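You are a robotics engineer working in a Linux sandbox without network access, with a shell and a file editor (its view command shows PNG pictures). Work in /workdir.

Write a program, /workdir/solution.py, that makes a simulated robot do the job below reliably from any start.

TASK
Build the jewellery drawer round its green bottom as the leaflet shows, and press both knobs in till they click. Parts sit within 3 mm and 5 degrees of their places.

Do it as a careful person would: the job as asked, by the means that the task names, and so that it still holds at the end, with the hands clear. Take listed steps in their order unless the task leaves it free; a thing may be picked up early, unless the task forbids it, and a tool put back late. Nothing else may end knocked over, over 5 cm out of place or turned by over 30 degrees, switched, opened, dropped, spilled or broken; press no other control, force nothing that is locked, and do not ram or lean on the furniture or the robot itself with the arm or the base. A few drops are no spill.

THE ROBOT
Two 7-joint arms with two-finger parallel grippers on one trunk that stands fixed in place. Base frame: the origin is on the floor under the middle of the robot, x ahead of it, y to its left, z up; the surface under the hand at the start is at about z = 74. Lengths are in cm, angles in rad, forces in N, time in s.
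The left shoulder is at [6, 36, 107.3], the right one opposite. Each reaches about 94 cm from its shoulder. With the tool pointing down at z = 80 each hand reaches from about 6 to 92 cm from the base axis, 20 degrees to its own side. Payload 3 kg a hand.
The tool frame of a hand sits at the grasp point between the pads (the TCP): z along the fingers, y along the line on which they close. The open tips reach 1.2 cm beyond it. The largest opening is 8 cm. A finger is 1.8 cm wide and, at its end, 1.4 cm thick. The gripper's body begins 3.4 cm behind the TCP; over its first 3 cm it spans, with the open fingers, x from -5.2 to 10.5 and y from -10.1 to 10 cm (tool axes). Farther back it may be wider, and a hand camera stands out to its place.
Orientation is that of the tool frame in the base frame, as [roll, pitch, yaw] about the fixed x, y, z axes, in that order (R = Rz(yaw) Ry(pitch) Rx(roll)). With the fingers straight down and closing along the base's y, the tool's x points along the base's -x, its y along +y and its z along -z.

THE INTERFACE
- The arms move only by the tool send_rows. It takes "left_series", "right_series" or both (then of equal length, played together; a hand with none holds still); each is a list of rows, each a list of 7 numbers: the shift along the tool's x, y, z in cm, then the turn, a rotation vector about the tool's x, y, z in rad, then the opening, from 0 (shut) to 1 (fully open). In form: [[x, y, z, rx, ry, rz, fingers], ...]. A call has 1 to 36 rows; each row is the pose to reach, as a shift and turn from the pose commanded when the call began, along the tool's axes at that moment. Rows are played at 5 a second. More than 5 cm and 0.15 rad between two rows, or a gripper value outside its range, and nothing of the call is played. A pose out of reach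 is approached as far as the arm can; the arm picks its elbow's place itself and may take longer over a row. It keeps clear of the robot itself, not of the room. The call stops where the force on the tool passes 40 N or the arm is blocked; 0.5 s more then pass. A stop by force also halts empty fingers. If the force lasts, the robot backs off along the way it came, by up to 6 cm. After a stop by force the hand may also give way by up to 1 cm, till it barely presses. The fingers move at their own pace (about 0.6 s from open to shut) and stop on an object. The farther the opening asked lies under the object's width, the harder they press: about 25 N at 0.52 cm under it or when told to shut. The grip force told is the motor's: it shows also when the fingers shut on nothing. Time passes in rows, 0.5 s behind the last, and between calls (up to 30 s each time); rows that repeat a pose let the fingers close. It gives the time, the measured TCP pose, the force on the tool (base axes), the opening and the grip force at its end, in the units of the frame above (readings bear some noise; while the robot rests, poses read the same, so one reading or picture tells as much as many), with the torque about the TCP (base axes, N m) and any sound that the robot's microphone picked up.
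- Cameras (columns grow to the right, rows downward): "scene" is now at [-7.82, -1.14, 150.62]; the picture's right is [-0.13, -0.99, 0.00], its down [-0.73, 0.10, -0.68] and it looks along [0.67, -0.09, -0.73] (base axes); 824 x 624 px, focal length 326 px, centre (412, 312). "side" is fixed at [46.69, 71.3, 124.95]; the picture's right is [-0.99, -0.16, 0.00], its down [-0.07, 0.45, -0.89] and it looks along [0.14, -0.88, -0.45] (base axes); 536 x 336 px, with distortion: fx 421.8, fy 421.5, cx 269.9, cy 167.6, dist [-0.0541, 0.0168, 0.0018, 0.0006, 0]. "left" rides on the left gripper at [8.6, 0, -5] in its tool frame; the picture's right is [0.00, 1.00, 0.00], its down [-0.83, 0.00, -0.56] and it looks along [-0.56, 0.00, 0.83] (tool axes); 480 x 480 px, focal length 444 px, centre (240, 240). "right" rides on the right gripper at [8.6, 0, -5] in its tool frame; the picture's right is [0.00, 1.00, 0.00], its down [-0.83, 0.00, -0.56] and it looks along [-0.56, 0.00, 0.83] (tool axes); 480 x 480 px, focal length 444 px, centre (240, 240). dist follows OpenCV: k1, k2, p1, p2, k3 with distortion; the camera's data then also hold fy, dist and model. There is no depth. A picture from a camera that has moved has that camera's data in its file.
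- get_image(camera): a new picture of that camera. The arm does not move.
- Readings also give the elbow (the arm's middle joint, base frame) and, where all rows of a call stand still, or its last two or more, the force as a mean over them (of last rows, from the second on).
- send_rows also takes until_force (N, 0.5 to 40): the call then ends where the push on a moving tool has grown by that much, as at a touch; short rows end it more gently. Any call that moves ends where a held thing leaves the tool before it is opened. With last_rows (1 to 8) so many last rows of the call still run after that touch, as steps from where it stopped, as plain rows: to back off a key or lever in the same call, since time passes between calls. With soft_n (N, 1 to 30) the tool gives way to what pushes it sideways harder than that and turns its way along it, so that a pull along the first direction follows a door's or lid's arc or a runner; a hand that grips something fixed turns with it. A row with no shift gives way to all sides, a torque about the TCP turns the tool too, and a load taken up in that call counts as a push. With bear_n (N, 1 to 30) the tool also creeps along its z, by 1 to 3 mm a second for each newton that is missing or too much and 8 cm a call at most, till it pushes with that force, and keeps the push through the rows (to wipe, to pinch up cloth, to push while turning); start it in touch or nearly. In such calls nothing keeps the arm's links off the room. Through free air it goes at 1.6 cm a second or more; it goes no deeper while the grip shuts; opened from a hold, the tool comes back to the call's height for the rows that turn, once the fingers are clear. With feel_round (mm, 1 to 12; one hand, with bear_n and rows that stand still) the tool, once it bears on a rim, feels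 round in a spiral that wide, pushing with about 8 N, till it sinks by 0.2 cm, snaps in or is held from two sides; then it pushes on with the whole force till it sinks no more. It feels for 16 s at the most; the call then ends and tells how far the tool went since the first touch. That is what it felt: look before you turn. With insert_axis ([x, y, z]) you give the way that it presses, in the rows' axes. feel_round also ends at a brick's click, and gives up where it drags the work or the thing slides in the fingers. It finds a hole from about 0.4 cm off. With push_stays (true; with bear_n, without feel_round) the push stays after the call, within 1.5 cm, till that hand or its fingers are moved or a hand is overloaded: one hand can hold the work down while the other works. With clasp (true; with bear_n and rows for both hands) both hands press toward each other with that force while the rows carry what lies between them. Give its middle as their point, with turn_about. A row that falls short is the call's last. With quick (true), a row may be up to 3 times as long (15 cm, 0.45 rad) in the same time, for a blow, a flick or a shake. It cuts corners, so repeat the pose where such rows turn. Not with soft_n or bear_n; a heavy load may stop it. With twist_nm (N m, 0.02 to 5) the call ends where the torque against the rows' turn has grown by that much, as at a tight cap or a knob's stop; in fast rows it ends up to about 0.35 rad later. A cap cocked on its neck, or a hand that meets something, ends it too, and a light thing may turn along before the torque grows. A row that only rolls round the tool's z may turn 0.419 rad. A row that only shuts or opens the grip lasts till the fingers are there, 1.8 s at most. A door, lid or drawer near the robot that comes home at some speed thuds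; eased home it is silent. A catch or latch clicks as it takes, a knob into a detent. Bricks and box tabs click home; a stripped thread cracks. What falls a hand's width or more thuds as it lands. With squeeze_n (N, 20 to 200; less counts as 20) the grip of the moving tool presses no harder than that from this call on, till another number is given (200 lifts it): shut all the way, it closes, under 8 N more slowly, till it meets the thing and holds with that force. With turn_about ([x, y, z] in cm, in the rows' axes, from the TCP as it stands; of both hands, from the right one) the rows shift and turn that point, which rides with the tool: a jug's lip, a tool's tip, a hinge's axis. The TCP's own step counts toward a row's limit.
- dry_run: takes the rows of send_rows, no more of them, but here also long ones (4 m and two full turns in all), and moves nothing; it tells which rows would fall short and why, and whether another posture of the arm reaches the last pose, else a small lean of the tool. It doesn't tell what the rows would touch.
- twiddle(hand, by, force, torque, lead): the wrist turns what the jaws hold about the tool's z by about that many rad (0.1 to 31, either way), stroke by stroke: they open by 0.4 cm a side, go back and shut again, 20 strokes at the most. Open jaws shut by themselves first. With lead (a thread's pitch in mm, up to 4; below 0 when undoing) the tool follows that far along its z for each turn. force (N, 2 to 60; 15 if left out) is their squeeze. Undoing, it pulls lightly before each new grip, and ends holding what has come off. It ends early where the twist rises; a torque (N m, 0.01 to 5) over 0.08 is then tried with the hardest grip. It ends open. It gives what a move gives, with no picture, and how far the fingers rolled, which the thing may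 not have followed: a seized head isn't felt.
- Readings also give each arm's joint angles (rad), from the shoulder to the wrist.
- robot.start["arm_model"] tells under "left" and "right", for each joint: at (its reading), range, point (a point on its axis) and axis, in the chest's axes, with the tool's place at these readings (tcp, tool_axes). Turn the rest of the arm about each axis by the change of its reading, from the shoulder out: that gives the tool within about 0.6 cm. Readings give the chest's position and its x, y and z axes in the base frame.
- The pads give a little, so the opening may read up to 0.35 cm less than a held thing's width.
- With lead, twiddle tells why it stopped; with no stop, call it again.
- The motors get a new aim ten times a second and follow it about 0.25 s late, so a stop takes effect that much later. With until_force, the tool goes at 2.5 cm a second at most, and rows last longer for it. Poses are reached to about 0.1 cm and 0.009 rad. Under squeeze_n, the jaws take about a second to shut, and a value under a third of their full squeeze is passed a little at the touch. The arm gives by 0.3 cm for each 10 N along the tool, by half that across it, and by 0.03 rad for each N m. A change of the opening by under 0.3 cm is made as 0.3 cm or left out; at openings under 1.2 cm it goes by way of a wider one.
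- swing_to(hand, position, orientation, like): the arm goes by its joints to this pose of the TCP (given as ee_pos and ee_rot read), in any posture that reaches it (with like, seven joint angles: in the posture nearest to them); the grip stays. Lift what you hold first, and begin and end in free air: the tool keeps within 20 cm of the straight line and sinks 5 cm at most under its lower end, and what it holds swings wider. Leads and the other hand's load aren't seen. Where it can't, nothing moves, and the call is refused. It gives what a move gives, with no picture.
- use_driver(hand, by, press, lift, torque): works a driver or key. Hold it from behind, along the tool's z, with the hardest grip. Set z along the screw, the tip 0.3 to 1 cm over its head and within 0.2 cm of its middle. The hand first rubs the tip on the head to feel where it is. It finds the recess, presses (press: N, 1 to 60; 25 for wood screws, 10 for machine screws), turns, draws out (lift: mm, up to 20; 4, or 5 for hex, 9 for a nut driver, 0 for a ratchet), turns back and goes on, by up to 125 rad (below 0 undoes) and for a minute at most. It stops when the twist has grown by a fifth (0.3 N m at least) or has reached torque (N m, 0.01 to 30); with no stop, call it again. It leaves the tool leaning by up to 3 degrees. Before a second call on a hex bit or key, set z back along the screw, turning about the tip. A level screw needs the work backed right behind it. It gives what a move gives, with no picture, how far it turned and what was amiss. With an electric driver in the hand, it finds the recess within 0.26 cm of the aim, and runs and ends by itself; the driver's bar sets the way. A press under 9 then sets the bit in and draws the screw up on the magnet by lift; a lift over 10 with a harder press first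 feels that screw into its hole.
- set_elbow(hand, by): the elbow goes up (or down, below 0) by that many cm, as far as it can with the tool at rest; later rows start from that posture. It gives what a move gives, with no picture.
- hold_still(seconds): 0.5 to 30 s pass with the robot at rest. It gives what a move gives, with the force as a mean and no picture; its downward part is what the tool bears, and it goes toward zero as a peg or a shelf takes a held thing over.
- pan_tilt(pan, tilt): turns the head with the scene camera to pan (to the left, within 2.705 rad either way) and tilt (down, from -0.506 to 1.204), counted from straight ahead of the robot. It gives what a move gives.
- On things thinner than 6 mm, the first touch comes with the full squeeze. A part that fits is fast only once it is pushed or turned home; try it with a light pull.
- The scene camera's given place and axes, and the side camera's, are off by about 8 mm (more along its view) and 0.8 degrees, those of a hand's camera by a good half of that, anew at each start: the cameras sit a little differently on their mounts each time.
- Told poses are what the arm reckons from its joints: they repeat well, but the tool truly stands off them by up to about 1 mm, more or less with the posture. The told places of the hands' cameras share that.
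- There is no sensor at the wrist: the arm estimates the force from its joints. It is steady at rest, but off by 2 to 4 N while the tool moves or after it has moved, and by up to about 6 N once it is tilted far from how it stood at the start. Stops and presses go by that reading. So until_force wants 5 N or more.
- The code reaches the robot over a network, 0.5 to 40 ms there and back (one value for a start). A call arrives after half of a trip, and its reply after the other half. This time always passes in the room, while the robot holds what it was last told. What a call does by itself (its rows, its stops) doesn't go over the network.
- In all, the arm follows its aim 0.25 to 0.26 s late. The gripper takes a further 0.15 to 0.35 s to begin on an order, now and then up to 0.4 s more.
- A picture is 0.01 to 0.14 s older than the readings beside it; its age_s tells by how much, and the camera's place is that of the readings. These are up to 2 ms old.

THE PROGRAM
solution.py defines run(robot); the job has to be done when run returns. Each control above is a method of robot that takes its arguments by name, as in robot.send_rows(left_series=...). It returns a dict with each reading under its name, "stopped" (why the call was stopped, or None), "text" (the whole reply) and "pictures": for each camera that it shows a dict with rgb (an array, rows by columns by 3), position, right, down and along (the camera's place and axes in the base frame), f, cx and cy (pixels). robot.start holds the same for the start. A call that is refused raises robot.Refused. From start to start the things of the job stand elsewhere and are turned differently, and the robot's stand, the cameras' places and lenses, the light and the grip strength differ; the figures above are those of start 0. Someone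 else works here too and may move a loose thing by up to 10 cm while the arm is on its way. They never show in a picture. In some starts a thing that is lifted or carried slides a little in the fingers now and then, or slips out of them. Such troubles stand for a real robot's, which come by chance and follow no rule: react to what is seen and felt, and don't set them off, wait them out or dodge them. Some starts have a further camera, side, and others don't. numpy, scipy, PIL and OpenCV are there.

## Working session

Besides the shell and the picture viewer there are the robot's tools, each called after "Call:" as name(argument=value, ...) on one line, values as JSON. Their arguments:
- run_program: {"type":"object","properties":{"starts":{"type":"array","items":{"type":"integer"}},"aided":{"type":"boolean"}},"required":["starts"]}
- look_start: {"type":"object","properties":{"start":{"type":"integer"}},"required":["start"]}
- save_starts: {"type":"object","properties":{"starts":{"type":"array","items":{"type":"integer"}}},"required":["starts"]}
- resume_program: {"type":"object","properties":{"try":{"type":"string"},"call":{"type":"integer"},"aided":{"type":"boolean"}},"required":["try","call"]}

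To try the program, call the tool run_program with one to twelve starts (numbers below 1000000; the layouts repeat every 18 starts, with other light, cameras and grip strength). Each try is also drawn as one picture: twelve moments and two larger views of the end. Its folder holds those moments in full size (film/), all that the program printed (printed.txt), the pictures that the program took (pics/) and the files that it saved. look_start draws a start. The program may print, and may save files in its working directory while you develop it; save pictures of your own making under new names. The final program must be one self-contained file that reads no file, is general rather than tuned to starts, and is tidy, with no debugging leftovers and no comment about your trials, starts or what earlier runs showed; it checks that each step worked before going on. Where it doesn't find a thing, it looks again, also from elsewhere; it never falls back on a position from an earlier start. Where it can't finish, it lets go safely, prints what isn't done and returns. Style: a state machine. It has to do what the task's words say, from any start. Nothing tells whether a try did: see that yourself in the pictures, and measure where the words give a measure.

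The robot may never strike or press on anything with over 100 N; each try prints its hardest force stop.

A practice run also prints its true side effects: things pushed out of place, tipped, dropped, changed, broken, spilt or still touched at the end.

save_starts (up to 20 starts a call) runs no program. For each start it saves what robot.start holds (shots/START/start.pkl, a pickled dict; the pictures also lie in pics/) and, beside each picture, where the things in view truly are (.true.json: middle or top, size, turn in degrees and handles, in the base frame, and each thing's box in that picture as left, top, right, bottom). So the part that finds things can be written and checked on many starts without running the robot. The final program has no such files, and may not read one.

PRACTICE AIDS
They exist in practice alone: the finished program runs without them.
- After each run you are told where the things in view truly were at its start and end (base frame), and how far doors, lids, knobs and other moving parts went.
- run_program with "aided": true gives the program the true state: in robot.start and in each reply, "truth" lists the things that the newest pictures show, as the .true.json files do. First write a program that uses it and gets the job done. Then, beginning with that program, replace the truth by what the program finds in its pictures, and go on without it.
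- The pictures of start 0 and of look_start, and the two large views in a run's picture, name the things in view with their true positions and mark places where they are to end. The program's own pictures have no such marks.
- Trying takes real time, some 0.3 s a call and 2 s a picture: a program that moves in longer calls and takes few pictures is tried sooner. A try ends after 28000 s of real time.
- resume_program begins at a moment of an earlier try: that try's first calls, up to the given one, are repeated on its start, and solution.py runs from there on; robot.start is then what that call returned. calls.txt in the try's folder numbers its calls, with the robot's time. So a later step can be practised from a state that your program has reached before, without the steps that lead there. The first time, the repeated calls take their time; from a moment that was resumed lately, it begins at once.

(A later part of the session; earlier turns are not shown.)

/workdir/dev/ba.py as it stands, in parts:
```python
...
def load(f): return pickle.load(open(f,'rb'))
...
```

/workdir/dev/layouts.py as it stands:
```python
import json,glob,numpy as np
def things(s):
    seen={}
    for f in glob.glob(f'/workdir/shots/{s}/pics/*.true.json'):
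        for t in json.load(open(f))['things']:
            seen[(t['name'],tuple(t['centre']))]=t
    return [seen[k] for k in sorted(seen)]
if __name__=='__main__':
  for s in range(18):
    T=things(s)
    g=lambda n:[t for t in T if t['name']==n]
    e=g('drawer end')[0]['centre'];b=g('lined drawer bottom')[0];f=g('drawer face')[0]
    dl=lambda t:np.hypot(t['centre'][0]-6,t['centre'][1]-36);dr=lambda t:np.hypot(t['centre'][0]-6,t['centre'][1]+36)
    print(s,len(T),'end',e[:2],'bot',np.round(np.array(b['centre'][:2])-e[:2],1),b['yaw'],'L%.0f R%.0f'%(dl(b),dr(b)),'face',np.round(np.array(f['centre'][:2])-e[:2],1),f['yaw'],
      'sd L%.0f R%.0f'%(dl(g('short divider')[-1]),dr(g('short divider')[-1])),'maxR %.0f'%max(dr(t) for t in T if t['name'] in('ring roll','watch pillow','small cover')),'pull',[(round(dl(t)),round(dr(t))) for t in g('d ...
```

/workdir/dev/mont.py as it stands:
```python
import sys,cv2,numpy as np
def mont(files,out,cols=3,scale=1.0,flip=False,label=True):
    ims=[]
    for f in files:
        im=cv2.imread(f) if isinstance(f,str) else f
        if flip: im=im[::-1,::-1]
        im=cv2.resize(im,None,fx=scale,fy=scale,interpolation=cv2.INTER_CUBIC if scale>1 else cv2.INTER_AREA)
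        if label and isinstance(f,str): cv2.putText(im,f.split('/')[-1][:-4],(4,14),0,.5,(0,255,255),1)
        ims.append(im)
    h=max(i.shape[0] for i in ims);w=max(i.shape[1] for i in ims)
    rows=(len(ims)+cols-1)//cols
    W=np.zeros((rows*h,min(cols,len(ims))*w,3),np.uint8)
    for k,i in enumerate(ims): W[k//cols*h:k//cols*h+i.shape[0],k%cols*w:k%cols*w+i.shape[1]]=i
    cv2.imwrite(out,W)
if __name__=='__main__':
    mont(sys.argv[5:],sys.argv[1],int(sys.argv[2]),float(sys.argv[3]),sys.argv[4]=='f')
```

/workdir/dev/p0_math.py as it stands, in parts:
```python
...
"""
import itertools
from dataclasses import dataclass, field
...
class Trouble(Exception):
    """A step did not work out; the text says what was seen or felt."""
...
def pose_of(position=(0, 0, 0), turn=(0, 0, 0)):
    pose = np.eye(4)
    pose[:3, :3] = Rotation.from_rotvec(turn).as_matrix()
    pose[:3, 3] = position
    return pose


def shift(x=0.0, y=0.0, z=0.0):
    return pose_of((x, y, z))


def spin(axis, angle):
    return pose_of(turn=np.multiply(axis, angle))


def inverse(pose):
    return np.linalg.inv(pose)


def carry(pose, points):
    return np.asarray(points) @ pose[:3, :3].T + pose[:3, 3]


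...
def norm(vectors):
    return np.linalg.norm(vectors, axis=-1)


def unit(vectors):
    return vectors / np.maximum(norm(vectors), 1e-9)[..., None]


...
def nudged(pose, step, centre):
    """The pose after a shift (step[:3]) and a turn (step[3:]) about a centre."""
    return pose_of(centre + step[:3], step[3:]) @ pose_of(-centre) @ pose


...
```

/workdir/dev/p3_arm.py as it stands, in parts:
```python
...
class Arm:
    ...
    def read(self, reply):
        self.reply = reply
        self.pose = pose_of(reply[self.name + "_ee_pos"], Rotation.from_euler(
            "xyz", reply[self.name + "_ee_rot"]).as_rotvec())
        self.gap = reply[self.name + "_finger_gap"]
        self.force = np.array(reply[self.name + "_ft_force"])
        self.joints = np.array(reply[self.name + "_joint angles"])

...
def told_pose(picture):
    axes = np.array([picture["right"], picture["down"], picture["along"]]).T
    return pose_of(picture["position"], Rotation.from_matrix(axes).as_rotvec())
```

Call:
run_program(starts=[19,20,22,24,25,28,29,31,33], aided=true)

```text
start 19: the program ran to its end; ended at 58 s after 45 calls; force stops 0; side effects: none; picture: runs/010_start19/film.png
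truly, at the start (base frame, cm): lined drawer bottom middle [66.5, 5.4, 74.2], turned -92.0 degrees; drawer face middle [56.8, 4.8, 76.5], turned -91.0 degrees; drawer end middle [46.2, 8.0, 76.8], turned -90.0 degrees; drawer side middle [68.3, 29.5, 76.8], turned -90.0 degrees; short divider middle [68.3, 38.0, 75.6], turned -90.0 degrees; drawer side middle [68.3, 25.0, 76.8], turned -90.0 degrees; short divider middle [68.3, 33.8, 75.6], turned -90.0 degrees; long divider middle [55.8, 32.5, 75.6], turned -90.0 degrees; ring roll middle [45.0, -23.2, 75.4], turned -21.0 degrees; ring roll middle [75.1, -28.3, 75.4], turned -154.0 degrees; ring roll middle [48.9, -28.4, 75.4], turned 4.0 degrees; watch pillow middle [71.4, -21.5, 75.8], turned -86.0 degrees; small cover middle [49.6, -15.4, 74.5], turned 0.0 degrees; drawer pull middle [43.8, 39.8, 76.1], turned 144.0 degrees; small cover middle [69.7, -11.6, 74.5], turned -70.0 degrees; drawer pull middle [63.4, 19.2, 76.1], turned -154.0 degrees
truly, at the end (base frame, cm): lined drawer bottom middle [66.5, 5.4, 74.2], turned -92.0 degrees; drawer face middle [56.8, 4.8, 76.5], turned -91.0 degrees; drawer end middle [46.2, 8.0, 76.8], turned -90.0 degrees; drawer side middle [68.3, 29.5, 76.8], turned -90.0 degrees; short divider middle [68.3, 38.0, 75.6], turned -90.0 degrees; drawer side middle [68.3, 25.0, 76.8], turned -90.0 degrees; short divider middle [68.3, 33.8, 75.6], turned -90.0 degrees; long divider middle [55.8, 32.5, 75.6], turned -90.0 degrees; ring roll middle [45.0, -23.2, 75.4], turned -21.0 degrees; ring roll middle [75.1, -28.3, 75.4], turned -154.0 degrees; ring roll middle [48.9, -28.4, 75.4], turned 4.0 degrees; watch pillow middle [71.4, -21.5, 75.8], turned -86.0 degrees; small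 cover middle [49.6, -15.4, 74.5], turned 0.0 degrees; drawer pull middle [43.8, 39.8, 76.1], turned 144.0 degrees; small cover middle [69.7, -11.6, 74.5], turned -70.0 degrees; drawer pull middle [63.4, 19.2, 76.1], turned -154.0 degrees

start 20: the program ran to its end; ended at 59 s after 45 calls; force stops 0; side effects: none; picture: runs/010_start20/film.png
truly, at the start (base frame, cm): lined drawer bottom middle [76.5, -1.7, 74.2], turned -92.0 degrees; drawer face middle [60.9, 0.3, 76.5], turned -87.0 degrees; drawer end middle [56.2, -2.0, 76.8], turned -90.0 degrees; drawer side middle [78.3, 19.5, 76.8], turned -90.0 degrees; short divider middle [78.3, 28.0, 75.6], turned -90.0 degrees; drawer side middle [78.3, 15.0, 76.8], turned -90.0 degrees; short divider middle [78.3, 23.8, 75.6], turned -90.0 degrees; long divider middle [65.8, 22.5, 75.6], turned -90.0 degrees; ring roll middle [83.7, -16.5, 75.4], turned 81.0 degrees; ring roll middle [55.5, -22.8, 75.4], turned -129.0 degrees; ring roll middle [65.9, -15.4, 75.4], turned 70.0 degrees; watch pillow middle [86.4, -35.9, 75.8], turned -13.0 degrees; small cover middle [65.6, -25.5, 74.5], turned -165.0 degrees; drawer pull middle [56.3, 13.4, 76.1], turned -166.0 degrees; small cover middle [77.3, -39.5, 74.5], turned 12.0 degrees; drawer pull middle [53.0, -14.2, 76.1], turned 3.0 degrees
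truly, at the end (base frame, cm): lined drawer bottom middle [76.5, -1.7, 74.2], turned -92.0 degrees; drawer face middle [60.9, 0.3, 76.5], turned -87.0 degrees; drawer end middle [56.2, -2.0, 76.8], turned -90.0 degrees; drawer side middle [78.3, 19.5, 76.8], turned -90.0 degrees; short divider middle [78.3, 28.0, 75.6], turned -90.0 degrees; drawer side middle [78.3, 15.0, 76.8], turned -90.0 degrees; short divider middle [78.3, 23.8, 75.6], turned -90.0 degrees; long divider middle [65.8, 22.5, 75.6], turned -90.0 degrees; ring roll middle [83.7, -16.5, 75.4], turned 81.0 degrees; ring roll middle [55.5, -22.8, 75.4], turned -129.0 degrees; ring roll middle [65.9, -15.4, 75.4], turned 70.0 degrees; watch pillow middle [86.4, -35.9, 75.8], turned -13.0 degrees; small cover middle [65.6, -25.5, 74.5], turned -165.0 degrees; drawer pull middle [56.3, 13.4, 76.1], turned -166.0 degrees; small cover middle [77.3, -39.5, 74.5], turned 12.0 degrees; drawer pull middle [53.0, -14.2, 76.1], turned 3.0 degrees

start 22: the program ran to its end; ended at 58 s after 45 calls; force stops 0; side effects: none; picture: runs/010_start22/film.png
truly, at the start (base frame, cm): lined drawer bottom middle [63.1, 5.0, 74.2], turned 91.0 degrees; drawer face middle [46.1, 13.1, 76.5], turned -91.0 degrees; drawer end middle [41.2, 3.0, 76.8], turned -90.0 degrees; drawer side middle [63.3, 24.5, 76.8], turned -90.0 degrees; short divider middle [63.3, 33.0, 75.6], turned -90.0 degrees; drawer side middle [63.3, 20.0, 76.8], turned -90.0 degrees; short divider middle [63.3, 28.8, 75.6], turned -90.0 degrees; long divider middle [50.8, 27.5, 75.6], turned -90.0 degrees; ring roll middle [55.7, -13.9, 75.4], turned 16.0 degrees; ring roll middle [47.9, -7.1, 75.4], turned 25.0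 degrees; ring roll middle [76.0, -25.0, 75.4], turned 27.0 degrees; watch pillow middle [64.8, -32.6, 75.8], turned -132.0 degrees; small cover middle [46.3, -17.1, 74.5], turned -76.0 degrees; drawer pull middle [53.3, 30.4, 76.1], turned 4.0 degrees; small cover middle [66.6, -18.4, 74.5], turned 138.0 degrees; drawer pull middle [52.2, -1.9, 76.1], turned 90.0 degrees
truly, at the end (base frame, cm): lined drawer bottom middle [63.1, 5.0, 74.2], turned 91.0 degrees; drawer face middle [46.1, 13.1, 76.5], turned -91.0 degrees; drawer end middle [41.2, 3.0, 76.8], turned -90.0 degrees; drawer side middle [63.3, 24.5, 76.8], turned -90.0 degrees; short divider middle [63.3, 33.0, 75.6], turned -90.0 degrees; drawer side middle [63.3, 20.0, 76.8], turned -90.0 degrees; short divider middle [63.3, 28.8, 75.6], turned -90.0 degrees; long divider middle [50.8, 27.5, 75.6], turned -90.0 degrees; ring roll middle [55.7, -13.9, 75.4], turned 16.0 degrees; ring roll middle [47.9, -7.1, 75.4], turned 25.0 degrees; ring roll middle [76.0, -25.0, 75.4], turned 27.0 degrees; watch pillow middle [64.8, -32.6, 75.8], turned -132.0 degrees; small cover middle [46.3, -17.1, 74.5], turned -76.0 degrees; drawer pull middle [53.3, 30.4, 76.1], turned 4.0 degrees; small cover middle [66.6, -18.4, 74.5], turned 138.0 degrees; drawer pull middle [52.2, -1.9, 76.1], turned 90.0 degrees

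start 24: the program ran to its end; ended at 59 s after 45 calls; force stops 0; side effects: none; picture: runs/010_start24/film.png
truly, at the start (base frame, cm): lined drawer bottom middle [66.9, -8.2, 74.2], turned -80.0 degrees; drawer face middle [56.0, -2.1, 76.5], turned -93.0 degrees; drawer end middle [51.2, -7.0, 76.8], turned -90.0 degrees; drawer side middle [73.3, 14.5, 76.8], turned -90.0 degrees; short divider middle [73.3, 23.0, 75.6], turned -90.0 degrees; drawer side middle [73.3, 10.0, 76.8], turned -90.0 degrees; short divider middle [73.3, 18.8, 75.6], turned -90.0 degrees; long divider middle [60.8, 17.5, 75.6], turned -90.0 degrees; ring roll middle [68.7, -27.0, 75.4], turned -147.0 degrees; ring roll middle [59.5, -32.9, 75.4], turned -18.0 degrees; ring roll middle [58.5, -25.7, 75.4], turned -90.0 degrees; watch pillow middle [89.3, -40.5, 75.8], turned 77.0 degrees; small cover middle [69.6, -43.2, 74.5], turned -58.0 degrees; drawer pull middle [47.2, 9.7, 76.1], turned 104.0 degrees; small cover middle [52.0, -42.4, 74.5], turned -63.0 degrees; drawer pull middle [79.9, 3.8, 76.1], turned 123.0 degrees
truly, at the end (base frame, cm): lined drawer bottom middle [66.9, -8.2, 74.2], turned -80.0 degrees; drawer face middle [56.0, -2.1, 76.5], turned -93.0 degrees; drawer end middle [51.2, -7.0, 76.8], turned -90.0 degrees; drawer side middle [73.3, 14.5, 76.8], turned -90.0 degrees; short divider middle [73.3, 23.0, 75.6], turned -90.0 degrees; drawer side middle [73.3, 10.0, 76.8], turned -90.0 degrees; short divider middle [73.3, 18.8, 75.6], turned -90.0 degrees; long divider middle [60.8, 17.5, 75.6], turned -90.0 degrees; ring roll middle [68.7, -27.0, 75.4], turned -147.0 degrees; ring roll middle [59.5, -32.9, 75.4], turned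 -18.0 degrees; ring roll middle [58.5, -25.7, 75.4], turned -90.0 degrees; watch pillow middle [89.3, -40.5, 75.8], turned 77.0 degrees; small cover middle [69.6, -43.2, 74.5], turned -58.0 degrees; drawer pull middle [47.2, 9.7, 76.1], turned 104.0 degrees; small cover middle [52.0, -42.4, 74.5], turned -63.0 degrees; drawer pull middle [79.9, 3.8, 76.1], turned 123.0 degrees

start 25: the program ran to its end; ended at 59 s after 45 calls; force stops 0; side effects: none; picture: runs/010_start25/film.png
truly, at the start (base frame, cm): lined drawer bottom middle [64.7, -10.7, 74.2], turned -84.0 degrees; drawer face middle [47.6, -12.0, 76.5], turned -90.0 degrees; drawer end middle [41.2, -12.0, 76.8], turned -90.0 degrees; drawer side middle [63.3, 9.5, 76.8], turned -90.0 degrees; short divider middle [63.3, 18.0, 75.6], turned -90.0 degrees; drawer side middle [63.3, 5.0, 76.8], turned -90.0 degrees; short divider middle [63.3, 13.8, 75.6], turned -90.0 degrees; long divider middle [50.8, 12.5, 75.6], turned -90.0 degrees; ring roll middle [52.8, -1.7, 75.4], turned -126.0 degrees; ring roll middle [63.3, -31.8, 75.4], turned -106.0 degrees; ring roll middle [58.4, -25.8, 75.4], turned -4.0 degrees; watch pillow middle [84.5, -33.4, 75.8], turned 160.0 degrees; small cover middle [44.1, -35.1, 74.5], turned -166.0 degrees; drawer pull middle [76.7, 21.0, 76.1], turned -50.0 degrees; small cover middle [44.9, -45.1, 74.5], turned 21.0 degrees; drawer pull middle [62.9, 24.2, 76.1], turned 175.0 degrees
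truly, at the end (base frame, cm): lined drawer bottom middle [64.7, -10.7, 74.2], turned -84.0 degrees; drawer face middle [47.6, -12.0, 76.5], turned -90.0 degrees; drawer end middle [41.2, -12.0, 76.8], turned -90.0 degrees; drawer side middle [63.3, 9.5, 76.8], turned -90.0 degrees; short divider middle [63.3, 18.0, 75.6], turned -90.0 degrees; drawer side middle [63.3, 5.0, 76.8], turned -90.0 degrees; short divider middle [63.3, 13.8, 75.6], turned -90.0 degrees; long divider middle [50.8, 12.5, 75.6], turned -90.0 degrees; ring roll middle [52.8, -1.7, 75.4], turned -126.0 degrees; ring roll middle [63.3, -31.8, 75.4], turned -106.0 degrees; ring roll middle [58.4, -25.8, 75.4], turned -4.0 degrees; watch pillow middle [84.5, -33.4, 75.8], turned 160.0 degrees; small cover middle [44.1, -35.1, 74.5], turned -166.0 degrees; drawer pull middle [76.7, 21.0, 76.1], turned -50.0 degrees; small cover middle [44.9, -45.1, 74.5], turned 21.0 degrees; drawer pull middle [62.9, 24.2, 76.1], turned 175.0 degrees

start 28: the program ran to its end; ended at 58 s after 45 calls; force stops 0; side effects: none; picture: runs/010_start28/film.png
truly, at the start (base frame, cm): lined drawer bottom middle [71.6, 6.4, 74.2], turned 89.0 degrees; drawer face middle [50.5, -1.4, 76.5], turned -94.0 degrees; drawer end middle [46.2, 3.0, 76.8], turned -90.0 degrees; drawer side middle [68.3, 24.5, 76.8], turned -90.0 degrees; short divider middle [68.3, 33.0, 75.6], turned -90.0 degrees; drawer side middle [68.3, 20.0, 76.8], turned -90.0 degrees; short divider middle [68.3, 28.8, 75.6], turned -90.0 degrees; long divider middle [55.8, 27.5, 75.6], turned -90.0 degrees; ring roll middle [54.6, -23.2, 75.4], turned 128.0 degrees; ring roll middle [75.3, -10.6, 75.4], turned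 -167.0 degrees; ring roll middle [86.0, -19.6, 75.4], turned -88.0 degrees; watch pillow middle [71.7, -25.1, 75.8], turned 160.0 degrees; small cover middle [60.7, -14.8, 74.5], turned 117.0 degrees; drawer pull middle [48.0, 22.8, 76.1], turned -5.0 degrees; small cover middle [45.9, -30.2, 74.5], turned 7.0 degrees; drawer pull middle [44.9, 31.9, 76.1], turned 135.0 degrees
truly, at the end (base frame, cm): lined drawer bottom middle [71.6, 6.4, 74.2], turned 89.0 degrees; drawer face middle [50.5, -1.4, 76.5], turned -94.0 degrees; drawer end middle [46.2, 3.0, 76.8], turned -90.0 degrees; drawer side middle [68.3, 24.5, 76.8], turned -90.0 degrees; short divider middle [68.3, 33.0, 75.6], turned -90.0 degrees; drawer side middle [68.3, 20.0, 76.8], turned -90.0 degrees; short divider middle [68.3, 28.8, 75.6], turned -90.0 degrees; long divider middle [55.8, 27.5, 75.6], turned -90.0 degrees; ring roll middle [54.6, -23.2, 75.4], turned 128.0 degrees; ring roll middle [75.3, -10.6, 75.4], turned -167.0 degrees; ring roll middle [86.0, -19.6, 75.4], turned -88.0 degrees; watch pillow middle [71.7, -25.1, 75.8], turned 160.0 degrees; small cover middle [60.7, -14.8, 74.5], turned 117.0 degrees; drawer pull middle [48.0, 22.8, 76.1], turned -5.0 degrees; small cover middle [45.9, -30.2, 74.5], turned 7.0 degrees; drawer pull middle [44.9, 31.9, 76.1], turned 135.0 degrees

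start 29: the program ran to its end; ended at 59 s after 45 calls; force stops 0; side effects: none; picture: runs/010_start29/film.png
truly, at the start (base frame, cm): lined drawer bottom middle [67.9, -2.1, 74.2], turned -95.0 degrees; drawer face middle [53.8, -2.0, 76.5], turned 100.0 degrees; drawer end middle [46.2, -2.0, 76.8], turned -90.0 degrees; drawer side middle [68.3, 19.5, 76.8], turned -90.0 degrees; short divider middle [68.3, 28.0, 75.6], turned -90.0 degrees; drawer side middle [68.3, 15.0, 76.8], turned -90.0 degrees; short divider middle [68.3, 23.8, 75.6], turned -90.0 degrees; long divider middle [55.8, 22.5, 75.6], turned -90.0 degrees; ring roll middle [64.7, -16.9, 75.4], turned -24.0 degrees; ring roll middle [78.4, -27.9, 75.4], turned -12.0 degrees; ring roll middle [45.4, -31.7, 75.4], turned -142.0 degrees; watch pillow middle [76.2, -35.4, 75.8], turned 152.0 degrees; small cover middle [48.0, -19.5, 74.5], turned -152.0 degrees; drawer pull middle [45.8, 21.4, 76.1], turned -170.0 degrees; small cover middle [53.7, -29.1, 74.5], turned -112.0 degrees; drawer pull middle [50.1, 30.5, 76.1], turned 46.0 degrees
truly, at the end (base frame, cm): lined drawer bottom middle [67.9, -2.1, 74.2], turned -95.0 degrees; drawer face middle [53.8, -2.0, 76.5], turned 100.0 degrees; drawer end middle [46.2, -2.0, 76.8], turned -90.0 degrees; drawer side middle [68.3, 19.5, 76.8], turned -90.0 degrees; short divider middle [68.3, 28.0, 75.6], turned -90.0 degrees; drawer side middle [68.3, 15.0, 76.8], turned -90.0 degrees; short divider middle [68.3, 23.8, 75.6], turned -90.0 degrees; long divider middle [55.8, 22.5, 75.6], turned -90.0 degrees; ring roll middle [64.7, -16.9, 75.4], turned -24.0 degrees; ring roll middle [78.4, -27.9, 75.4],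 turned -12.0 degrees; ring roll middle [45.4, -31.7, 75.4], turned -142.0 degrees; watch pillow middle [76.2, -35.4, 75.8], turned 152.0 degrees; small cover middle [48.0, -19.5, 74.5], turned -152.0 degrees; drawer pull middle [45.8, 21.4, 76.1], turned -170.0 degrees; small cover middle [53.7, -29.1, 74.5], turned -112.0 degrees; drawer pull middle [50.1, 30.5, 76.1], turned 46.0 degrees

start 31: the program ran to its end; ended at 58 s after 45 calls; force stops 0; side effects: none; picture: runs/010_start31/film.png
truly, at the start (base frame, cm): lined drawer bottom middle [62.7, -15.2, 74.2], turned -96.0 degrees; drawer face middle [48.4, -11.7, 76.5], turned -106.0 degrees; drawer end middle [41.2, -7.0, 76.8], turned -90.0 degrees; drawer side middle [63.3, 14.5, 76.8], turned -90.0 degrees; short divider middle [63.3, 23.0, 75.6], turned -90.0 degrees; drawer side middle [63.3, 10.0, 76.8], turned -90.0 degrees; short divider middle [63.3, 18.8, 75.6], turned -90.0 degrees; long divider middle [50.8, 17.5, 75.6], turned -90.0 degrees; ring roll middle [63.8, -41.8, 75.4], turned -167.0 degrees; ring roll middle [74.5, -36.8, 75.4], turned 141.0 degrees; ring roll middle [64.2, -34.4, 75.4], turned -174.0 degrees; watch pillow middle [49.7, -38.8, 75.8], turned -16.0 degrees; small cover middle [38.9, -30.4, 74.5], turned 114.0 degrees; drawer pull middle [45.2, 11.9, 76.1], turned -124.0 degrees; small cover middle [39.4, -40.7, 74.5], turned -73.0 degrees; drawer pull middle [67.5, 3.4, 76.1], turned -124.0 degrees
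truly, at the end (base frame, cm): lined drawer bottom middle [62.7, -15.2, 74.2], turned -96.0 degrees; drawer face middle [48.4, -11.7, 76.5], turned -106.0 degrees; drawer end middle [41.2, -7.0, 76.8], turned -90.0 degrees; drawer side middle [63.3, 14.5, 76.8], turned -90.0 degrees; short divider middle [63.3, 23.0, 75.6], turned -90.0 degrees; drawer side middle [63.3, 10.0, 76.8], turned -90.0 degrees; short divider middle [63.3, 18.8, 75.6], turned -90.0 degrees; long divider middle [50.8, 17.5, 75.6], turned -90.0 degrees; ring roll middle [63.8, -41.8, 75.4], turned -167.0 degrees; ring roll middle [74.5, -36.8, 75.4], turned 141.0 degrees; ring roll middle [64.2, -34.4, 75.4], turned -174.0 degrees; watch pillow middle [49.7, -38.8, 75.8], turned -16.0 degrees; small cover middle [38.9, -30.4, 74.5], turned 114.0 degrees; drawer pull middle [45.2, 11.9, 76.1], turned -124.0 degrees; small cover middle [39.4, -40.7, 74.5], turned -73.0 degrees; drawer pull middle [67.5, 3.4, 76.1], turned -124.0 degrees

start 33: the program ran to its end; ended at 58 s after 45 calls; force stops 0; side effects: none; picture: runs/010_start33/film.png
truly, at the start (base frame, cm): lined drawer bottom middle [65.8, -10.1, 74.2], turned -91.0 degrees; drawer face middle [53.9, -13.3, 76.5], turned -79.0 degrees; drawer end middle [46.2, -12.0, 76.8], turned -90.0 degrees; drawer side middle [68.3, 9.5, 76.8], turned -90.0 degrees; short divider middle [68.3, 18.0, 75.6], turned -90.0 degrees; drawer side middle [68.3, 5.0, 76.8], turned -90.0 degrees; short divider middle [68.3, 13.8, 75.6], turned -90.0 degrees; long divider middle [55.8, 12.5, 75.6], turned -90.0 degrees; ring roll middle [40.9, -16.8, 75.4], turned 94.0 degrees; ring roll middle [67.5, -27.6, 75.4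], turned 133.0 degrees; ring roll middle [90.3, -44.8, 75.4], turned 151.0 degrees; watch pillow middle [80.6, -41.2, 75.8], turned 32.0 degrees; small cover middle [44.7, -30.6, 74.5], turned -19.0 degrees; drawer pull middle [50.6, 1.0, 76.1], turned 156.0 degrees; small cover middle [48.5, -41.1, 74.5], turned -63.0 degrees; drawer pull middle [45.7, -24.0, 76.1], turned 109.0 degrees
truly, at the end (base frame, cm): lined drawer bottom middle [65.8, -10.1, 74.2], turned -91.0 degrees; drawer face middle [53.9, -13.3, 76.5], turned -79.0 degrees; drawer end middle [46.2, -12.0, 76.8], turned -90.0 degrees; drawer side middle [68.3, 9.5, 76.8], turned -90.0 degrees; short divider middle [68.3, 18.0, 75.6], turned -90.0 degrees; drawer side middle [68.3, 5.0, 76.8], turned -90.0 degrees; short divider middle [68.3, 13.8, 75.6], turned -90.0 degrees; long divider middle [55.8, 12.5, 75.6], turned -90.0 degrees; ring roll middle [40.9, -16.8, 75.4], turned 94.0 degrees; ring roll middle [67.5, -27.6, 75.4], turned 133.0 degrees; ring roll middle [90.3, -44.8, 75.4], turned 151.0 degrees; watch pillow middle [80.6, -41.2, 75.8], turned 32.0 degrees; small cover middle [44.7, -30.6, 74.5], turned -19.0 degrees; drawer pull middle [50.6, 1.0, 76.1], turned 156.0 degrees; small cover middle [48.5, -41.1, 74.5], turned -63.0 degrees; drawer pull middle [45.7, -24.0, 76.1], turned 109.0 degrees
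```

```bash
cd /workdir
cat > dev/p1_shapes.py <<'E'
# ----------------------------------------------------------------------------------------- shapes

class Hull:
    """A convex solid."""

    def __init__(self, corners):
        self.corners = np.array(corners, float)
        planes = ConvexHull(self.corners).equations
        planes = planes[np.unique(planes.round(4) + 0.0, axis=0, return_index=True)[1]]
        self.normals, self.limits = planes[:, :3], -planes[:, 3]

    def distance(self, points):
        """How far points lie outside (roughly so off the edges); below zero they are inside."""
        return (points @ self.normals.T - self.limits).max(-1)

    def span(self, points, ways, grow=0.0):
        """Where the lines points + t * ways enter and leave the solid."""
        rate = ways @ self.normals.T
        rate = np.where(np.abs(rate) < 1e-9, 1e-9, rate)
        meet = (self.limits + grow - points @ self.normals.T) / rate
        return np.where(rate < 0, meet, -np.inf).max(-1), np.where(rate > 0, meet, np.inf).min(-1)

    def moved(self, pose):
        return Hull(carry(pose, self.corners))


def box(x, y, z):
    """A block; each extent is a (low, high) pair or a half width."""
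    return Hull(list(itertools.product(*[e if np.ndim(e) else (-e, e) for e in (x, y, z)])))


def loft(*sections):
    """The solid through level outlines, each given as (points, height)."""
    return Hull([(x, y, height) for outline, height in sections for x, y in outline])


def ring(radius, half_x=0.0, half_y=0.0):
    """A circle, or a rectangle with round corners."""
    angles = (np.arange(16) + 0.5) * np.pi / 8
    return [(radius * np.cos(a) + half_x * np.sign(np.cos(a)),
             radius * np.sin(a) + half_y * np.sign(np.sin(a))) for a in angles]


def rod(diameter, low, high):
    return loft((ring(diameter / 2), low), (ring(diameter / 2), high))


def dovetail(neck, wide, depth, low=0.8, high=5.0):
    """A tapered dovetail with its neck at y = 0, widening toward +y."""
    def outline(less):
        return [(s * (w - less) / 2, y) for s in (-1, 1)
                for w, y in ((neck - (wide - neck) * 0.04 / depth, -0.04), (wide, depth))]
    return loft((outline(0.22), low), (outline(0.0), high))


def facing(hull, x, y, angle):
    return hull.moved(shift(x, y) @ spin(Z, angle))


class Shape:
    """Convex solids less convex cuts, with sample points along the edges."""

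    def __init__(self, solids, cuts=(), colour="wood", bevel=0.0):
        self.solids, self.cuts, self.colour, self.bevel = list(solids), list(cuts), colour, bevel
        self.corners = np.vstack([solid.corners for solid in self.solids])
        self.low, self.high = self.corners.min(0), self.corners.max(0)
        self.middle, self.size = (self.low + self.high) / 2, self.high - self.low
        self.bounds = box(*zip(self.low, self.high))

    def distance(self, points):
        return np.min([solid.distance(points) for solid in self.solids], axis=0)

    def contains(self, points):
        inside = self.distance(points) < 0
        for cut in self.cuts:
            inside &= cut.distance(points) > 0
        return inside

    def hides(self, points, eye):
        """Which of the points cannot be seen from the eye through this shape."""
        ways = unit(eye - points)
        enter, leave = self.bounds.span(points, ways)
        near = np.flatnonzero((leave > enter) & (leave > 0) & (enter < norm(eye - points)))
        hidden = np.zeros(len(points), bool)
        if len(near):
            hollows = [cut.span(points[near], ways[near], 0.01) for cut in self.cuts]
            for solid in self.solids:
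                enter, leave = solid.span(points[near], ways[near], -0.005)
                enter = np.maximum(enter, 0.0)
                struck = leave - enter > 0.03
                for start, end in hollows:
                    struck &= (start > enter) | (end < leave)
                hidden[near] |= struck
        return hidden

    @functools.cached_property
    def edges(self):
        """Rows of [point, tangent, normal of one face, normal of the other face]."""
        faces = [(normal, limit, hull) for hull in self.solids + self.cuts
                 for normal, limit in zip(hull.normals, hull.limits)]
        quarters = np.array([(-1, -1), (-1, 1), (1, -1), (1, 1)])
        spacing = np.clip(self.size.max() / 30, 0.12, 0.35)
        rows = []
        for (first, limit1, hull1), (second, limit2, hull2) in itertools.combinations(faces, 2):
            if abs(first @ second) > 0.998:
                continue
            tangent = unit(np.cross(first, second))
            dual = np.linalg.inv([first, second, tangent])
            origin = dual @ [limit1, limit2, 0]
            starts, ends = zip(*[hull.span(origin, tangent, 1e-4) for hull in (hull1, hull2)])
            length = min(ends) - max(starts)
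            if length < 0.1:
                continue
            count = int(max(np.ceil(length / spacing), min(4, length / 0.09)))
            points = origin + np.outer(max(starts) + length * (np.arange(count) + 0.5) / count, tangent)
            filled = self.contains(points[:, None] + 0.008 * unit(quarters @ dual.T[:2]))
            for point, fill in zip(points, filled):
                if fill.sum() in (1, 3):
                    ridge = fill.sum() == 1
                    signs = -quarters[fill.argmax()] if ridge else quarters[fill.argmin()]
                    rows.append([point, tangent, signs[0] * first, signs[1] * second])
        return np.array(rows)


def make_face():
    cuts = [box(9.7, (0.4, 1), (-1, 0.55))]
    for side in (-1, 1):
        cuts += [facing(dovetail(0.66, 0.98, 0.72, high=5.02), 9.8 * side, 0.8, np.pi),
                 facing(dovetail(0.64, 0.88, 0.52, high=5.02), 5.8 * side, -0.8, 0)]
        cuts += [facing(cut, 3.2 * side, 0.8, np.pi) for cut in GROOVE]
    return Shape([box(11.3, 0.8, (0, 5))], cuts, "brown", 0.06)


def make_side(inward):
    turn = inward * np.pi / 2
    cuts = [box((0.1 * inward, inward), (-7.0, 5.62), (-1, 0.55)),
            facing(dovetail(0.64, 0.88, 0.52, high=5.02), 0.5 * inward, 5.7, turn)]
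    cuts += [facing(cut, 0.5 * inward, -0.7, turn) for cut in GROOVE]
    tail = facing(dovetail(0.6, 0.96, 0.75), 0, -6.55, np.pi)
    return Shape([box(0.5, (-6.55, 7.3), (0, 5)), tail], cuts, "wood", 0.06)


def make_end():
    cuts = [box(9.3, (-1, -0.1), (-1, 0.55))]
    cuts += [facing(cut, u, -0.5, 0) for u in (-3.2, 3.2) for cut in GROOVE]
    tails = [facing(dovetail(0.6, 0.86, 0.55), 9.25 * side, 0, -side * np.pi / 2) for side in (-1, 1)]
    return Shape([box(9.25, 0.5, (0, 5))] + tails, cuts, "wood", 0.06)


def make_roll():
    arch = [(0.9 * np.cos(a), 1.8 + 0.9 * np.sin(a)) for a in np.linspace(0, np.pi, 9)]
    section = arch + [(-0.9, 0), (0.9, 0)]
    return Shape([Hull([(x, y, z) for x in (-2.85, 2.85) for y, z in section])], colour="red")


def make_pillow():
    rounded = [(ring(0.7 * np.cos(a), 0.6, 1.75), 2.95 + 0.7 * np.sin(a)) for a in (0, 0.45, 0.9, 1.35)]
    return Shape([loft((ring(0.7, 0.6, 1.75), 0.3), *rounded), box(2.85, 2.75, (0, 0.4))], colour="red")


def make_pull():
    outline = [(side * x, y) for side in (-1, 1) for x, y in ((0.6, -1), (0.8, -0.6), (0.3, 0.5))]
    tail = facing(dovetail(0.6, 0.84, 0.5, low=0, high=4.2), 0, 0.5, 0)
    return Shape([loft((outline, 0), (outline, 4.2)), tail])


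def make_gripper(gap):
    """The hand in its tool frame: two fingers of two solids each, then the body with the camera."""
    solids = []
    for side in (-1, 1):
        def section(half, thick, height):
            return [(x, side * (gap / 2 + y)) for x in (-half, half) for y in (0, thick)], -height
        solids += [loft(section(0.65, 1.4, -1.15), section(0.9, 1.4, -0.85), section(0.9, 1.4, 0.6)),
                   loft(section(0.9, 1.4, 0.55), section(1.05, 2.5, 2.2), section(1.05, 2.6, 3.4))]
    return solids


GROOVE = [box(0.34, (-0.1, 0.33), (0.3, 5.1))]
SHAPES = {
    "bottom": Shape([box(9.25, 5.85, (0.4, 0.52)), box(9.65, 6.25, (0, 0.5))], colour="green"),
    "face": make_face(),
    "left side": make_side(1),
    "right side": make_side(-1),
    "end": make_end(),
    "long divider": Shape([box(9.6, 0.3, (0, 2.5))],
                          [box((u - 0.34, u + 0.34), 1, (1.25, 3)) for u in (-3.2, 3.2)], "orange", 0.05),
    "short divider": Shape([box(0.3, 6.2, (0, 2.5))], [box(1, 0.34, (-1, 1.25))], "orange", 0.05),
    "roll": make_roll(),
    "pillow": make_pillow(),
    "cover": Shape([box(3.3, 2.75, (0.6, 1.0)), box(2.825, 2.725, (0, 0.7))], [rod(0.65, -1, 2)]),
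    "knob": Shape([rod(1.3, 0.9, 1.95), rod(1.05, 0.6, 1.0), rod(0.5, 0, 0.7)], colour="black"),
    "pull": make_pull(),
    "stand": Shape([box(4, 1.5, (0, 1.15))],
                   [box((x - 0.37, x + 0.37), 0.37, (0.3, 2)) for x in (-2.5, 2.5)]),
}


@dataclass(eq=False)
class Thing:
    kind: str
    pose: np.ndarray
    shape: Shape = None

    def __post_init__(self):
        self.shape = self.shape or SHAPES[self.kind]

    @property
    def middle(self):
        return carry(self.pose, self.shape.middle)

    def distance(self, points):
        return self.shape.distance(carry(inverse(self.pose), points))

E
sed -i 's/^import itertools/import functools\nimport itertools/' dev/p0_math.py
cat > dev/p2_vision.py <<'E'
# ----------------------------------------------------------------------------------------- vision

def sample(image, pixels):
    """The image's values at an array of pixel positions."""
    flat = np.asarray(pixels, np.float32).reshape(-1, 2)
    padded = np.vstack([flat, np.zeros((-len(flat) % 1024, 2), np.float32)]).reshape(-1, 1024, 2)
    values = cv2.remap(image, padded, None, cv2.INTER_LINEAR, borderMode=cv2.BORDER_REPLICATE)
    return values.reshape(-1, *image.shape[2:])[:len(flat)].reshape(*pixels.shape[:-1], *image.shape[2:])


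class View:
    """A picture of a hand camera, with the place that it was taken from."""

    def __init__(self, picture, arm):
        self.arm, self.tool, self.told = arm, arm.pose, told_pose(picture)
        self.rgb = np.ascontiguousarray(picture["rgb"], np.uint8)
        self.focal = picture["f"]
        self.centre = np.array([picture["cx"], picture["cy"]]) - 0.5
        self.fingers = Thing("fingers", arm.pose, Shape(make_gripper(arm.gap)))

    @property
    def camera(self):
        return self.told @ self.arm.correction

    @functools.cached_property
    def smooth(self):
        return cv2.GaussianBlur(self.rgb.astype(np.float32), (0, 0), 0.7)

    def project(self, points):
        """Pixel positions and depths of points."""
        local = carry(inverse(self.camera), points)
        depth = np.maximum(local[..., 2], 1e-3)
        return self.centre + self.focal * local[..., :2] / depth[..., None], depth

    def shows(self, pixels, margin=3):
        return ((pixels > margin) & (pixels < np.array(self.rgb.shape[1::-1]) - 1 - margin)).all(-1)

    @functools.cached_property
    def clear(self):
        """Mask of the pixels that the fingers leave free."""
        mask = np.ones(self.rgb.shape[:2], np.uint8)
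        for solid in self.fingers.shape.solids:
            pixels = self.project(carry(self.tool, solid.corners))[0]
            cv2.fillConvexPoly(mask, cv2.convexHull(pixels.astype(np.int32)), 0)
        return cv2.erode(mask, np.ones((25, 25), np.uint8))

    def outline(self, things, scene):
        """The edge points of things that show here, their tangents, and which lie on a silhouette."""
        eye = self.camera[:3, 3]
        found = []
        for thing in things:
            point, tangent, first, second = (thing.shape.edges @ thing.pose[:3, :3].T).transpose(1, 0, 2)
            point = point + thing.pose[:3, 3]
            sight = unit(eye - point)
            front1, front2 = (first * sight).sum(1), (second * sight).sum(1)
            rim = (front1 > 0) != (front2 > 0)
            crease = (front1 > 0) & (front2 > 0) & ((first * second).sum(1) < 0.8)
            inset = point - (first + second) * thing.shape.bevel / 2
            keep = (rim | crease) & self.shows(self.project(point)[0]) & (abs((tangent * sight).sum(1)) < 0.97)
            found.append(np.hstack([point, inset, tangent, rim[:, None]])[keep])
        found = np.vstack(found)
        for other in {*things, *scene, self.fingers}:
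            back = inverse(other.pose)
            found = found[~other.shape.hides(carry(back, found[:, :3]), carry(back, eye))]
        return found[:, 3:6], found[:, 6:9], found[:, 9] > 0

    def profiles(self, points, tangents, radius):
        """Edge strength across the edge points, from -radius to radius pixels; the points' motion.

        The motion is the vector whose product with a point's shift gives its shift in the profile.
        """
        pixels, depth = self.project(points)
        along = unit(self.project(points + 0.01 * tangents)[0] - pixels)
        across = along[:, ::-1] * [1, -1]
        offsets = np.arange(-radius - 1, radius + 2)
        grid = (pixels[:, None, None] + across[:, None, None] * offsets[:, None, None]
                + along[:, None, None] * np.array([-2.0, 0.0, 2.0])[:, None])
        colours = sample(self.smooth, grid).mean(2)
        slope = norm(colours[:, 2:] - colours[:, :-2])
        contrast = slope / (20 + norm(colours[:, 1:-1]))
        local = np.c_[across, -(across * (pixels - self.centre)).sum(1) / self.focal]
        return slope, contrast, (local * (self.focal / depth)[:, None]) @ self.camera[:3, :3].T


def freedom(shifts, turns, axes=np.eye(4)):
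    """The spread of a pose as six twists: two loose shifts and a loose turn, then the tight ones.

    shifts and turns are standard deviations along and about the x, y and z of the given axes.
    """
    twists = np.kron(np.eye(2), axes[:3, :3]) * np.r_[shifts, turns]
    by_shift, by_turn = np.argsort(shifts)[::-1], 3 + np.argsort(turns)[::-1]
    return twists[:, [*by_shift[:2], by_turn[0], by_shift[2], *by_turn[1:]]]


def resting(place, yaw, height=0.06):
    """The freedom of a thing that stands on a level surface."""
    return freedom((place, place, min(height, 0.9 * place)), (min(0.002, yaw / 2),) * 2 + (yaw,))


class Fit:
    """Moves a rigid group of things till its edges lie on those in the views."""

    CONTRAST = 0.05

    def __init__(self, things, views, spread, scene=()):
        self.things, self.views, self.spread, self.scene = things, views, spread, scene
        self.start = [thing.pose for thing in things]
        self.centre = np.mean([thing.middle for thing in things], axis=0)
        self.amounts = np.zeros(6)
        self.support = self.count = self.matched = 0
        self.certainty = np.eye(6)
        self.set(self.amounts)
        if self.count >= 12:
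            self.set(self.search())
            for width in (2.5, 1.6, 1.2, 1.0):
                self.set(self.refine(width), trace=False)

    def set(self, amounts, trace=True):
        before = self.things[0].pose
        self.amounts = amounts
        for thing, start in zip(self.things, self.start):
            thing.pose = nudged(start, self.spread @ amounts, self.centre)
        if trace:
            self.traces = [(view, *view.outline(self.things, self.scene)) for view in self.views]
            self.traces = [trace for trace in self.traces if len(trace[1])]
            self.count = sum(len(trace[1]) for trace in self.traces)
        else:
            step = self.things[0].pose @ inverse(before)
            self.traces = [(view, carry(step, points), tangents @ step[:3, :3].T, rim)
                           for view, points, tangents, rim in self.traces]

    def gradient(self, points, motion):
        centre = self.centre + (self.spread @ self.amounts)[:3]
        return np.c_[motion, np.cross(points - centre, motion)] @ self.spread

    def search(self):
        """Tries a grid over the three loose freedoms."""
        thin = max(1, self.count // 500)
        traces = [(view, points[::thin], tangents[::thin]) for view, points, tangents, _ in self.traces]
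        slopes = np.vstack([self.gradient(points, view.profiles(points, tangents, 1)[2])[:, :3]
                            for view, points, tangents in traces])
        ranges = 2.5 * np.percentile(abs(slopes), 95, axis=0)
        steps = np.clip(np.ceil(ranges / 1.5), 1, 9).astype(int)
        radius = int(min(ranges.sum() + 4, 120))
        contrast = np.vstack([view.profiles(points, tangents, radius)[1] for view, points, tangents in traces])
        peaks = np.where(contrast >= ndimage.maximum_filter1d(contrast, 3),
                         contrast / (contrast + 2 * self.CONTRAST), 0)
        blur = max(1.2, 0.5 * (ranges / steps).max())
        reach = np.arange(-int(2.5 * blur), int(2.5 * blur) + 1)
        merit = np.max([np.roll(peaks, k, 1) * np.exp(-0.5 * (k / blur) ** 2) for k in reach], axis=0)
        grid = np.array(list(itertools.product(*[np.linspace(-2.5, 2.5, 2 * n + 1) for n in steps])))
        columns = np.clip(np.rint(grid @ slopes.T).astype(int) + radius, 0, 2 * radius)
        scores = merit[np.arange(len(merit)), columns].mean(1) - 0.002 * (grid ** 2).sum(1)
        return np.r_[grid[scores.argmax()], 0, 0, 0]

    def refine(self, width):
        """One robust least-squares step on the edges that lie within some widths."""
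        normal, target = np.eye(6), -self.amounts
        hits = []
        for view, points, tangents, _ in self.traces:
            slope, contrast, motion = view.profiles(points, tangents, 10)
            blur = np.maximum(norm(motion) / 30, 1.0)
            scale = np.minimum(width * blur, 4.0)
            peak = (slope[:, 1:-1] >= slope[:, :-2]) & (slope[:, 1:-1] > slope[:, 2:])
            nearness = np.exp(-0.5 * (np.arange(-9, 10) / scale[:, None]) ** 2)
            best = 1 + (peak * np.sqrt(contrast[:, 1:-1]) * nearness).argmax(1)
            rows = np.arange(len(best))
            before, top, after = (slope[rows, best + k] for k in (-1, 0, 1))
            offset = best - 10 + np.clip(0.5 * (after - before) / np.maximum(2 * top - before - after, 1e-6), -1, 1)
            strength = contrast[rows, best] ** 2 / (contrast[rows, best] ** 2 + self.CONTRAST ** 2)
            hit = strength * np.exp(-0.5 * (offset / scale) ** 2)
            weight = hit / (6 * (0.4 ** 2 + (0.012 * norm(motion)) ** 2))
            gradient = self.gradient(points, motion)
            normal = normal + gradient.T @ (gradient * weight[:, None])
            target = target + gradient.T @ (offset * weight)
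            hits.append(hit)
        if not hits:
            return self.amounts
        self.hits = hits
        self.matched = np.concatenate(hits).sum()
        self.support = self.matched / self.count
        self.certainty = normal
        return self.amounts + np.linalg.solve(normal, target)

    def undo(self):
        for thing, start in zip(self.things, self.start):
            thing.pose = start


def calibrate(arm, views):
    """Finds how the camera truly sits on the hand, from features that the views share."""
    sift, matcher = cv2.SIFT_create(nfeatures=900, contrastThreshold=0.015), cv2.BFMatcher()
    features = []
    for view in views:
        spots, marks = sift.detectAndCompute(cv2.cvtColor(view.rgb, cv2.COLOR_RGB2GRAY), view.clear)
        pixels = np.array([spot.pt for spot in spots]).reshape(-1, 2) - 0.25
        features.append((np.c_[(pixels - view.centre) / view.focal, np.ones(len(spots))], marks))
    pairs = []
    for i, j in itertools.combinations(range(len(views)), 2):
        if min(len(features[i][0]), len(features[j][0])) > 2:
            pairs += [(i, j, *features[i][0][best.queryIdx], *features[j][0][best.trainIdx])
                      for best, next_best in matcher.knnMatch(features[i][1], features[j][1], k=2)
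                      if best.distance < 0.72 * next_best.distance]
    if len(pairs) < 60:
        raise Trouble(f"the {arm.name} camera shows too little to be calibrated")
    pairs = np.array(pairs)
    first, second = pairs[:, :2].astype(int).T
    told = np.array([view.told for view in views])

    def misses(values, scale):
        cameras = told @ pose_of(values[:3], values[3:] / 50)
        ray1 = np.einsum("nij,nj->ni", cameras[first, :3, :3], pairs[:, 2:5])
        ray2 = np.einsum("nij,nj->ni", cameras[second, :3, :3], pairs[:, 5:8])
        base = unit(cameras[first, :3, 3] - cameras[second, :3, 3])
        plane1, plane2 = np.cross(base, ray1), np.cross(base, ray2)
        miss = views[0].focal * (plane1 * ray2).sum(1) / np.hypot(norm(plane1), norm(plane2))
        return np.r_[miss / np.hypot(miss, scale), 0.3 * values]

    values = np.zeros(6)
    for scale in (10, 4, 1.5, 0.8):
        values = least_squares(misses, values, args=(scale,)).x
    arm.correction = pose_of(values[:3], values[3:] / 50)

E
cat > dev/off.py <<'E'
import sys,pickle,glob,time,json
import numpy as np,cv2
sys.path.insert(0,'/workdir/dev')
from mont import mont
import layouts
src=''.join(open(f).read() for f in sorted(glob.glob('/workdir/dev/p[0-9]*.py')))
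exec(compile(src,'all','exec'))
open('/workdir/tmp/all.py','w').write(src)
np.set_printoptions(precision=3,suppress=True,linewidth=160)
class FA:
    def __init__(s,n): s.name=n;s.correction=np.eye(4)
def mkview(d,arm):
    t=d['tool']
    if isinstance(t,tuple): T=np.eye(4);T[:3,:3]=t[1];T[:3,3]=t[0];t=T
    arm.pose=t;arm.gap=d.get('gap',8);return View(d,arm)
def survey(s,cal=True):
    f=glob.glob(f'/workdir/runs/*_start{s}/survey.pkl')[0]
    arms={n:FA(n) for n in('left','right')}
    V=[mkview(d,arms[d['hand']]) for d in pickle.load(open(f,'rb'))]
    if cal:
        c=f'/workdir/tmp/cal{s}.pkl'
        try:
            for n,m in pickle.load(open(c,'rb')).items(): arms[n].correction=m
        except FileNotFoundError:
            for a in arms.values(): calibrate(a,[v for v in V if v.arm is a])
            pickle.dump({n:a.correction for n,a in arms.items()},open(c,'wb'))
    return V,arms
STARTS=[0,19,20,22,24,25,28,29,31,33]
def truth(s):
    K={'lined drawer bottom':'bottom','drawer face':'face','drawer end':'end','ring roll':'roll','watch pillow':'pillow','small cover':'cover','drawer pull':'pull'}
    T=layouts.things(s%18);out=[]
    ys=max(t['centre'][1] for t in T if t['name']=='drawer side')
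    for t in T:
        k=K.get(t['name'],t['name'])
        if k=='drawer side': k='left side' if t['centre'][1]==ys else 'right side'
        if k in SHAPES: out.append(Thing(k,shift(*t['centre'][:2],t['foot_top_z'][0])@spin(Z,np.radians(t['yaw']))))
    e=[t for t in out if t.kind=='end'][0].pose[:3,3]
    out.append(Thing('stand',shift(e[0]+15.8,e[1]-29,74)@spin(Z,np.pi/2)))
    return out
def overlay(v,things,scene=(),k=2,crop=True,pad=25,gain=1.):
    P,T,r=v.outline(things,scene);px=v.project(P)[0]
    im=(255*(v.rgb[...,::-1]/255.)**(1/gain)).astype(np.uint8)
    x0=y0=0
    if crop and len(px):
        x0,y0=np.maximum(px.min(0)-pad,0).astype(int);x1,y1=(px.max(0)+pad).astype(int);im=im[y0:y1,x0:x1]
        if crop is not True: k=crop/max(im.shape[:2])
    im=cv2.resize(im,None,fx=k,fy=k,interpolation=cv2.INTER_CUBIC)
    for p,q in zip(px,r): cv2.circle(im,tuple(np.rint(((p-[x0,y0]+.5)*k-.5)*8).astype(int)),7,(0,255,255) if q else (255,0,255),-1,cv2.LINE_AA,3)
    return im
A3={n:FA(n) for n in('left','right')}
for n,x in pickle.load(open('/workdir/dev/cal3.pkl','rb')).items(): A3[n].correction=pose_of(x[:3],x[3:6])
def v3(name,hand=None):
    d=pickle.load(open(glob.glob(f'/workdir/runs/00[3456]_start3/{name}.pkl')[0],'rb'));return mkview(d,A3[d.get('hand',hand)])
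E
cat > tmp/t1.py <<'E'
exec(open('/workdir/dev/off.py').read())
t=time.time();print({k:len(s.edges) for k,s in SHAPES.items()},time.time()-t)
for s in STARTS:
    t=time.time();V,arms=survey(s);T=truth(s);t1=time.time()-t
    E={n:[] for n in arms};sup=[]
    for n in arms:
        for th in truth(s):
            vs=[v for v in V if v.arm.name==n]
            p0=th.pose;f=Fit([th],vs,resting(.2,.02,.17),[o for o in T if norm(o.pose[:3,3]-p0[:3,3])>.01])
            if f.count>150 and th.kind in('bottom','face','end','cover','left side','right side','long divider'): E[n].append(np.r_[th.pose[:3,3]-p0[:3,3],f.support])
    print(s,'%.1f %.1f'%(t1,time.time()-t),*[f"\n  {n} {arms[n].correction[:3,3]} mean {np.mean(E[n],0)} sd {np.std(E[n],0)}" for n in arms])
E
python3 tmp/t1.py
```

```text
{'bottom': 732, 'face': 927, 'left side': 547, 'right side': 547, 'end': 695, 'long divider': 332, 'short divider': 224, 'roll': 449, 'pillow': 992, 'cover': 556, 'knob': 432, 'pull': 404, 'stand': 280} 0.46636390686035156
0 1.3 3.0 
  left [0.379 0.22  0.082] mean [ 0.063  0.072 -0.063  0.782] sd [0.105 0.083 0.103 0.048] 
  right [-0.542 -0.177  0.876] mean [-0.     0.059 -0.071  0.727] sd [0.025 0.03  0.047 0.1  ]
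19 1.3 3.1 
  left [ 0.138 -0.21   0.022] mean [ 0.071 -0.16   0.032  0.718] sd [0.048 0.094 0.077 0.082] 
  right [-0.096 -0.385 -0.426] mean [ 0.123 -0.054 -0.041  0.803] sd [0.012 0.034 0.056 0.083]
20 1.3 3.1 
  left [-0.012  0.603  0.109] mean [ 0.063 -0.096  0.057  0.76 ] sd [0.024 0.032 0.037 0.075] 
  right [-0.634 -0.307 -0.283] mean [-0.009 -0.051 -0.085  0.761] sd [0.032 0.09  0.117 0.071]
22 1.2 3.0 
  left [ 0.161 -0.133  0.087] mean [-0.003 -0.11   0.075  0.744] sd [0.046 0.103 0.053 0.088] 
  right [-0.558 -0.459 -0.956] mean [ 0.043 -0.119 -0.05   0.723] sd [0.176 0.075 0.037 0.119]
24 1.1 2.9 
  left [ 0.486 -0.19  -0.358] mean [ 0.006  0.005 -0.106  0.792] sd [0.029 0.03  0.053 0.062] 
  right [-0.746 -0.354 -0.349] mean [ 0.018 -0.    -0.058  0.762] sd [0.032 0.059 0.056 0.097]
25 1.4 3.2 
  left [ 0.022 -0.218  0.146] mean [-0.071  0.133 -0.082  0.705] sd [0.036 0.025 0.081 0.076] 
  right [-0.413  0.469  0.064] mean [-0.005  0.11   0.141  0.764] sd [0.035 0.021 0.048 0.083]
28 1.3 3.1 
  left [0.539 0.302 0.063] mean [ 0.153  0.091 -0.048  0.765] sd [0.029 0.037 0.034 0.072] 
  right [ 0.348  0.58  -0.713] mean [ 0.133  0.043 -0.036  0.808] sd [0.03  0.039 0.033 0.059]
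29 1.2 3.0 
  left [ 0.286 -0.135 -0.491] mean [ 0.015 -0.05  -0.039  0.789] sd [0.058 0.08  0.057 0.067] 
  right [-0.218 -0.035 -0.045] mean [ 0.1   -0.029  0.078  0.777] sd [0.197 0.098 0.087 0.089]
31 1.2 2.9 
  left [ 0.171 -0.283  0.007] mean [ 0.006 -0.03  -0.073  0.778] sd [0.021 0.021 0.01  0.07 ] 
  right [-0.457 -0.28  -0.297] mean [ 0.024 -0.018  0.012  0.736] sd [0.017 0.043 0.031 0.11 ]
33 1.2 3.0 
  left [-0.463  0.052 -0.425] mean [-0.009  0.031  0.044  0.811] sd [0.022 0.024 0.042 0.057] 
  right [-0.169 -0.188 -0.115] mean [-0.043  0.067  0.142  0.755] sd [0.04  0.027 0.058 0.087]
```

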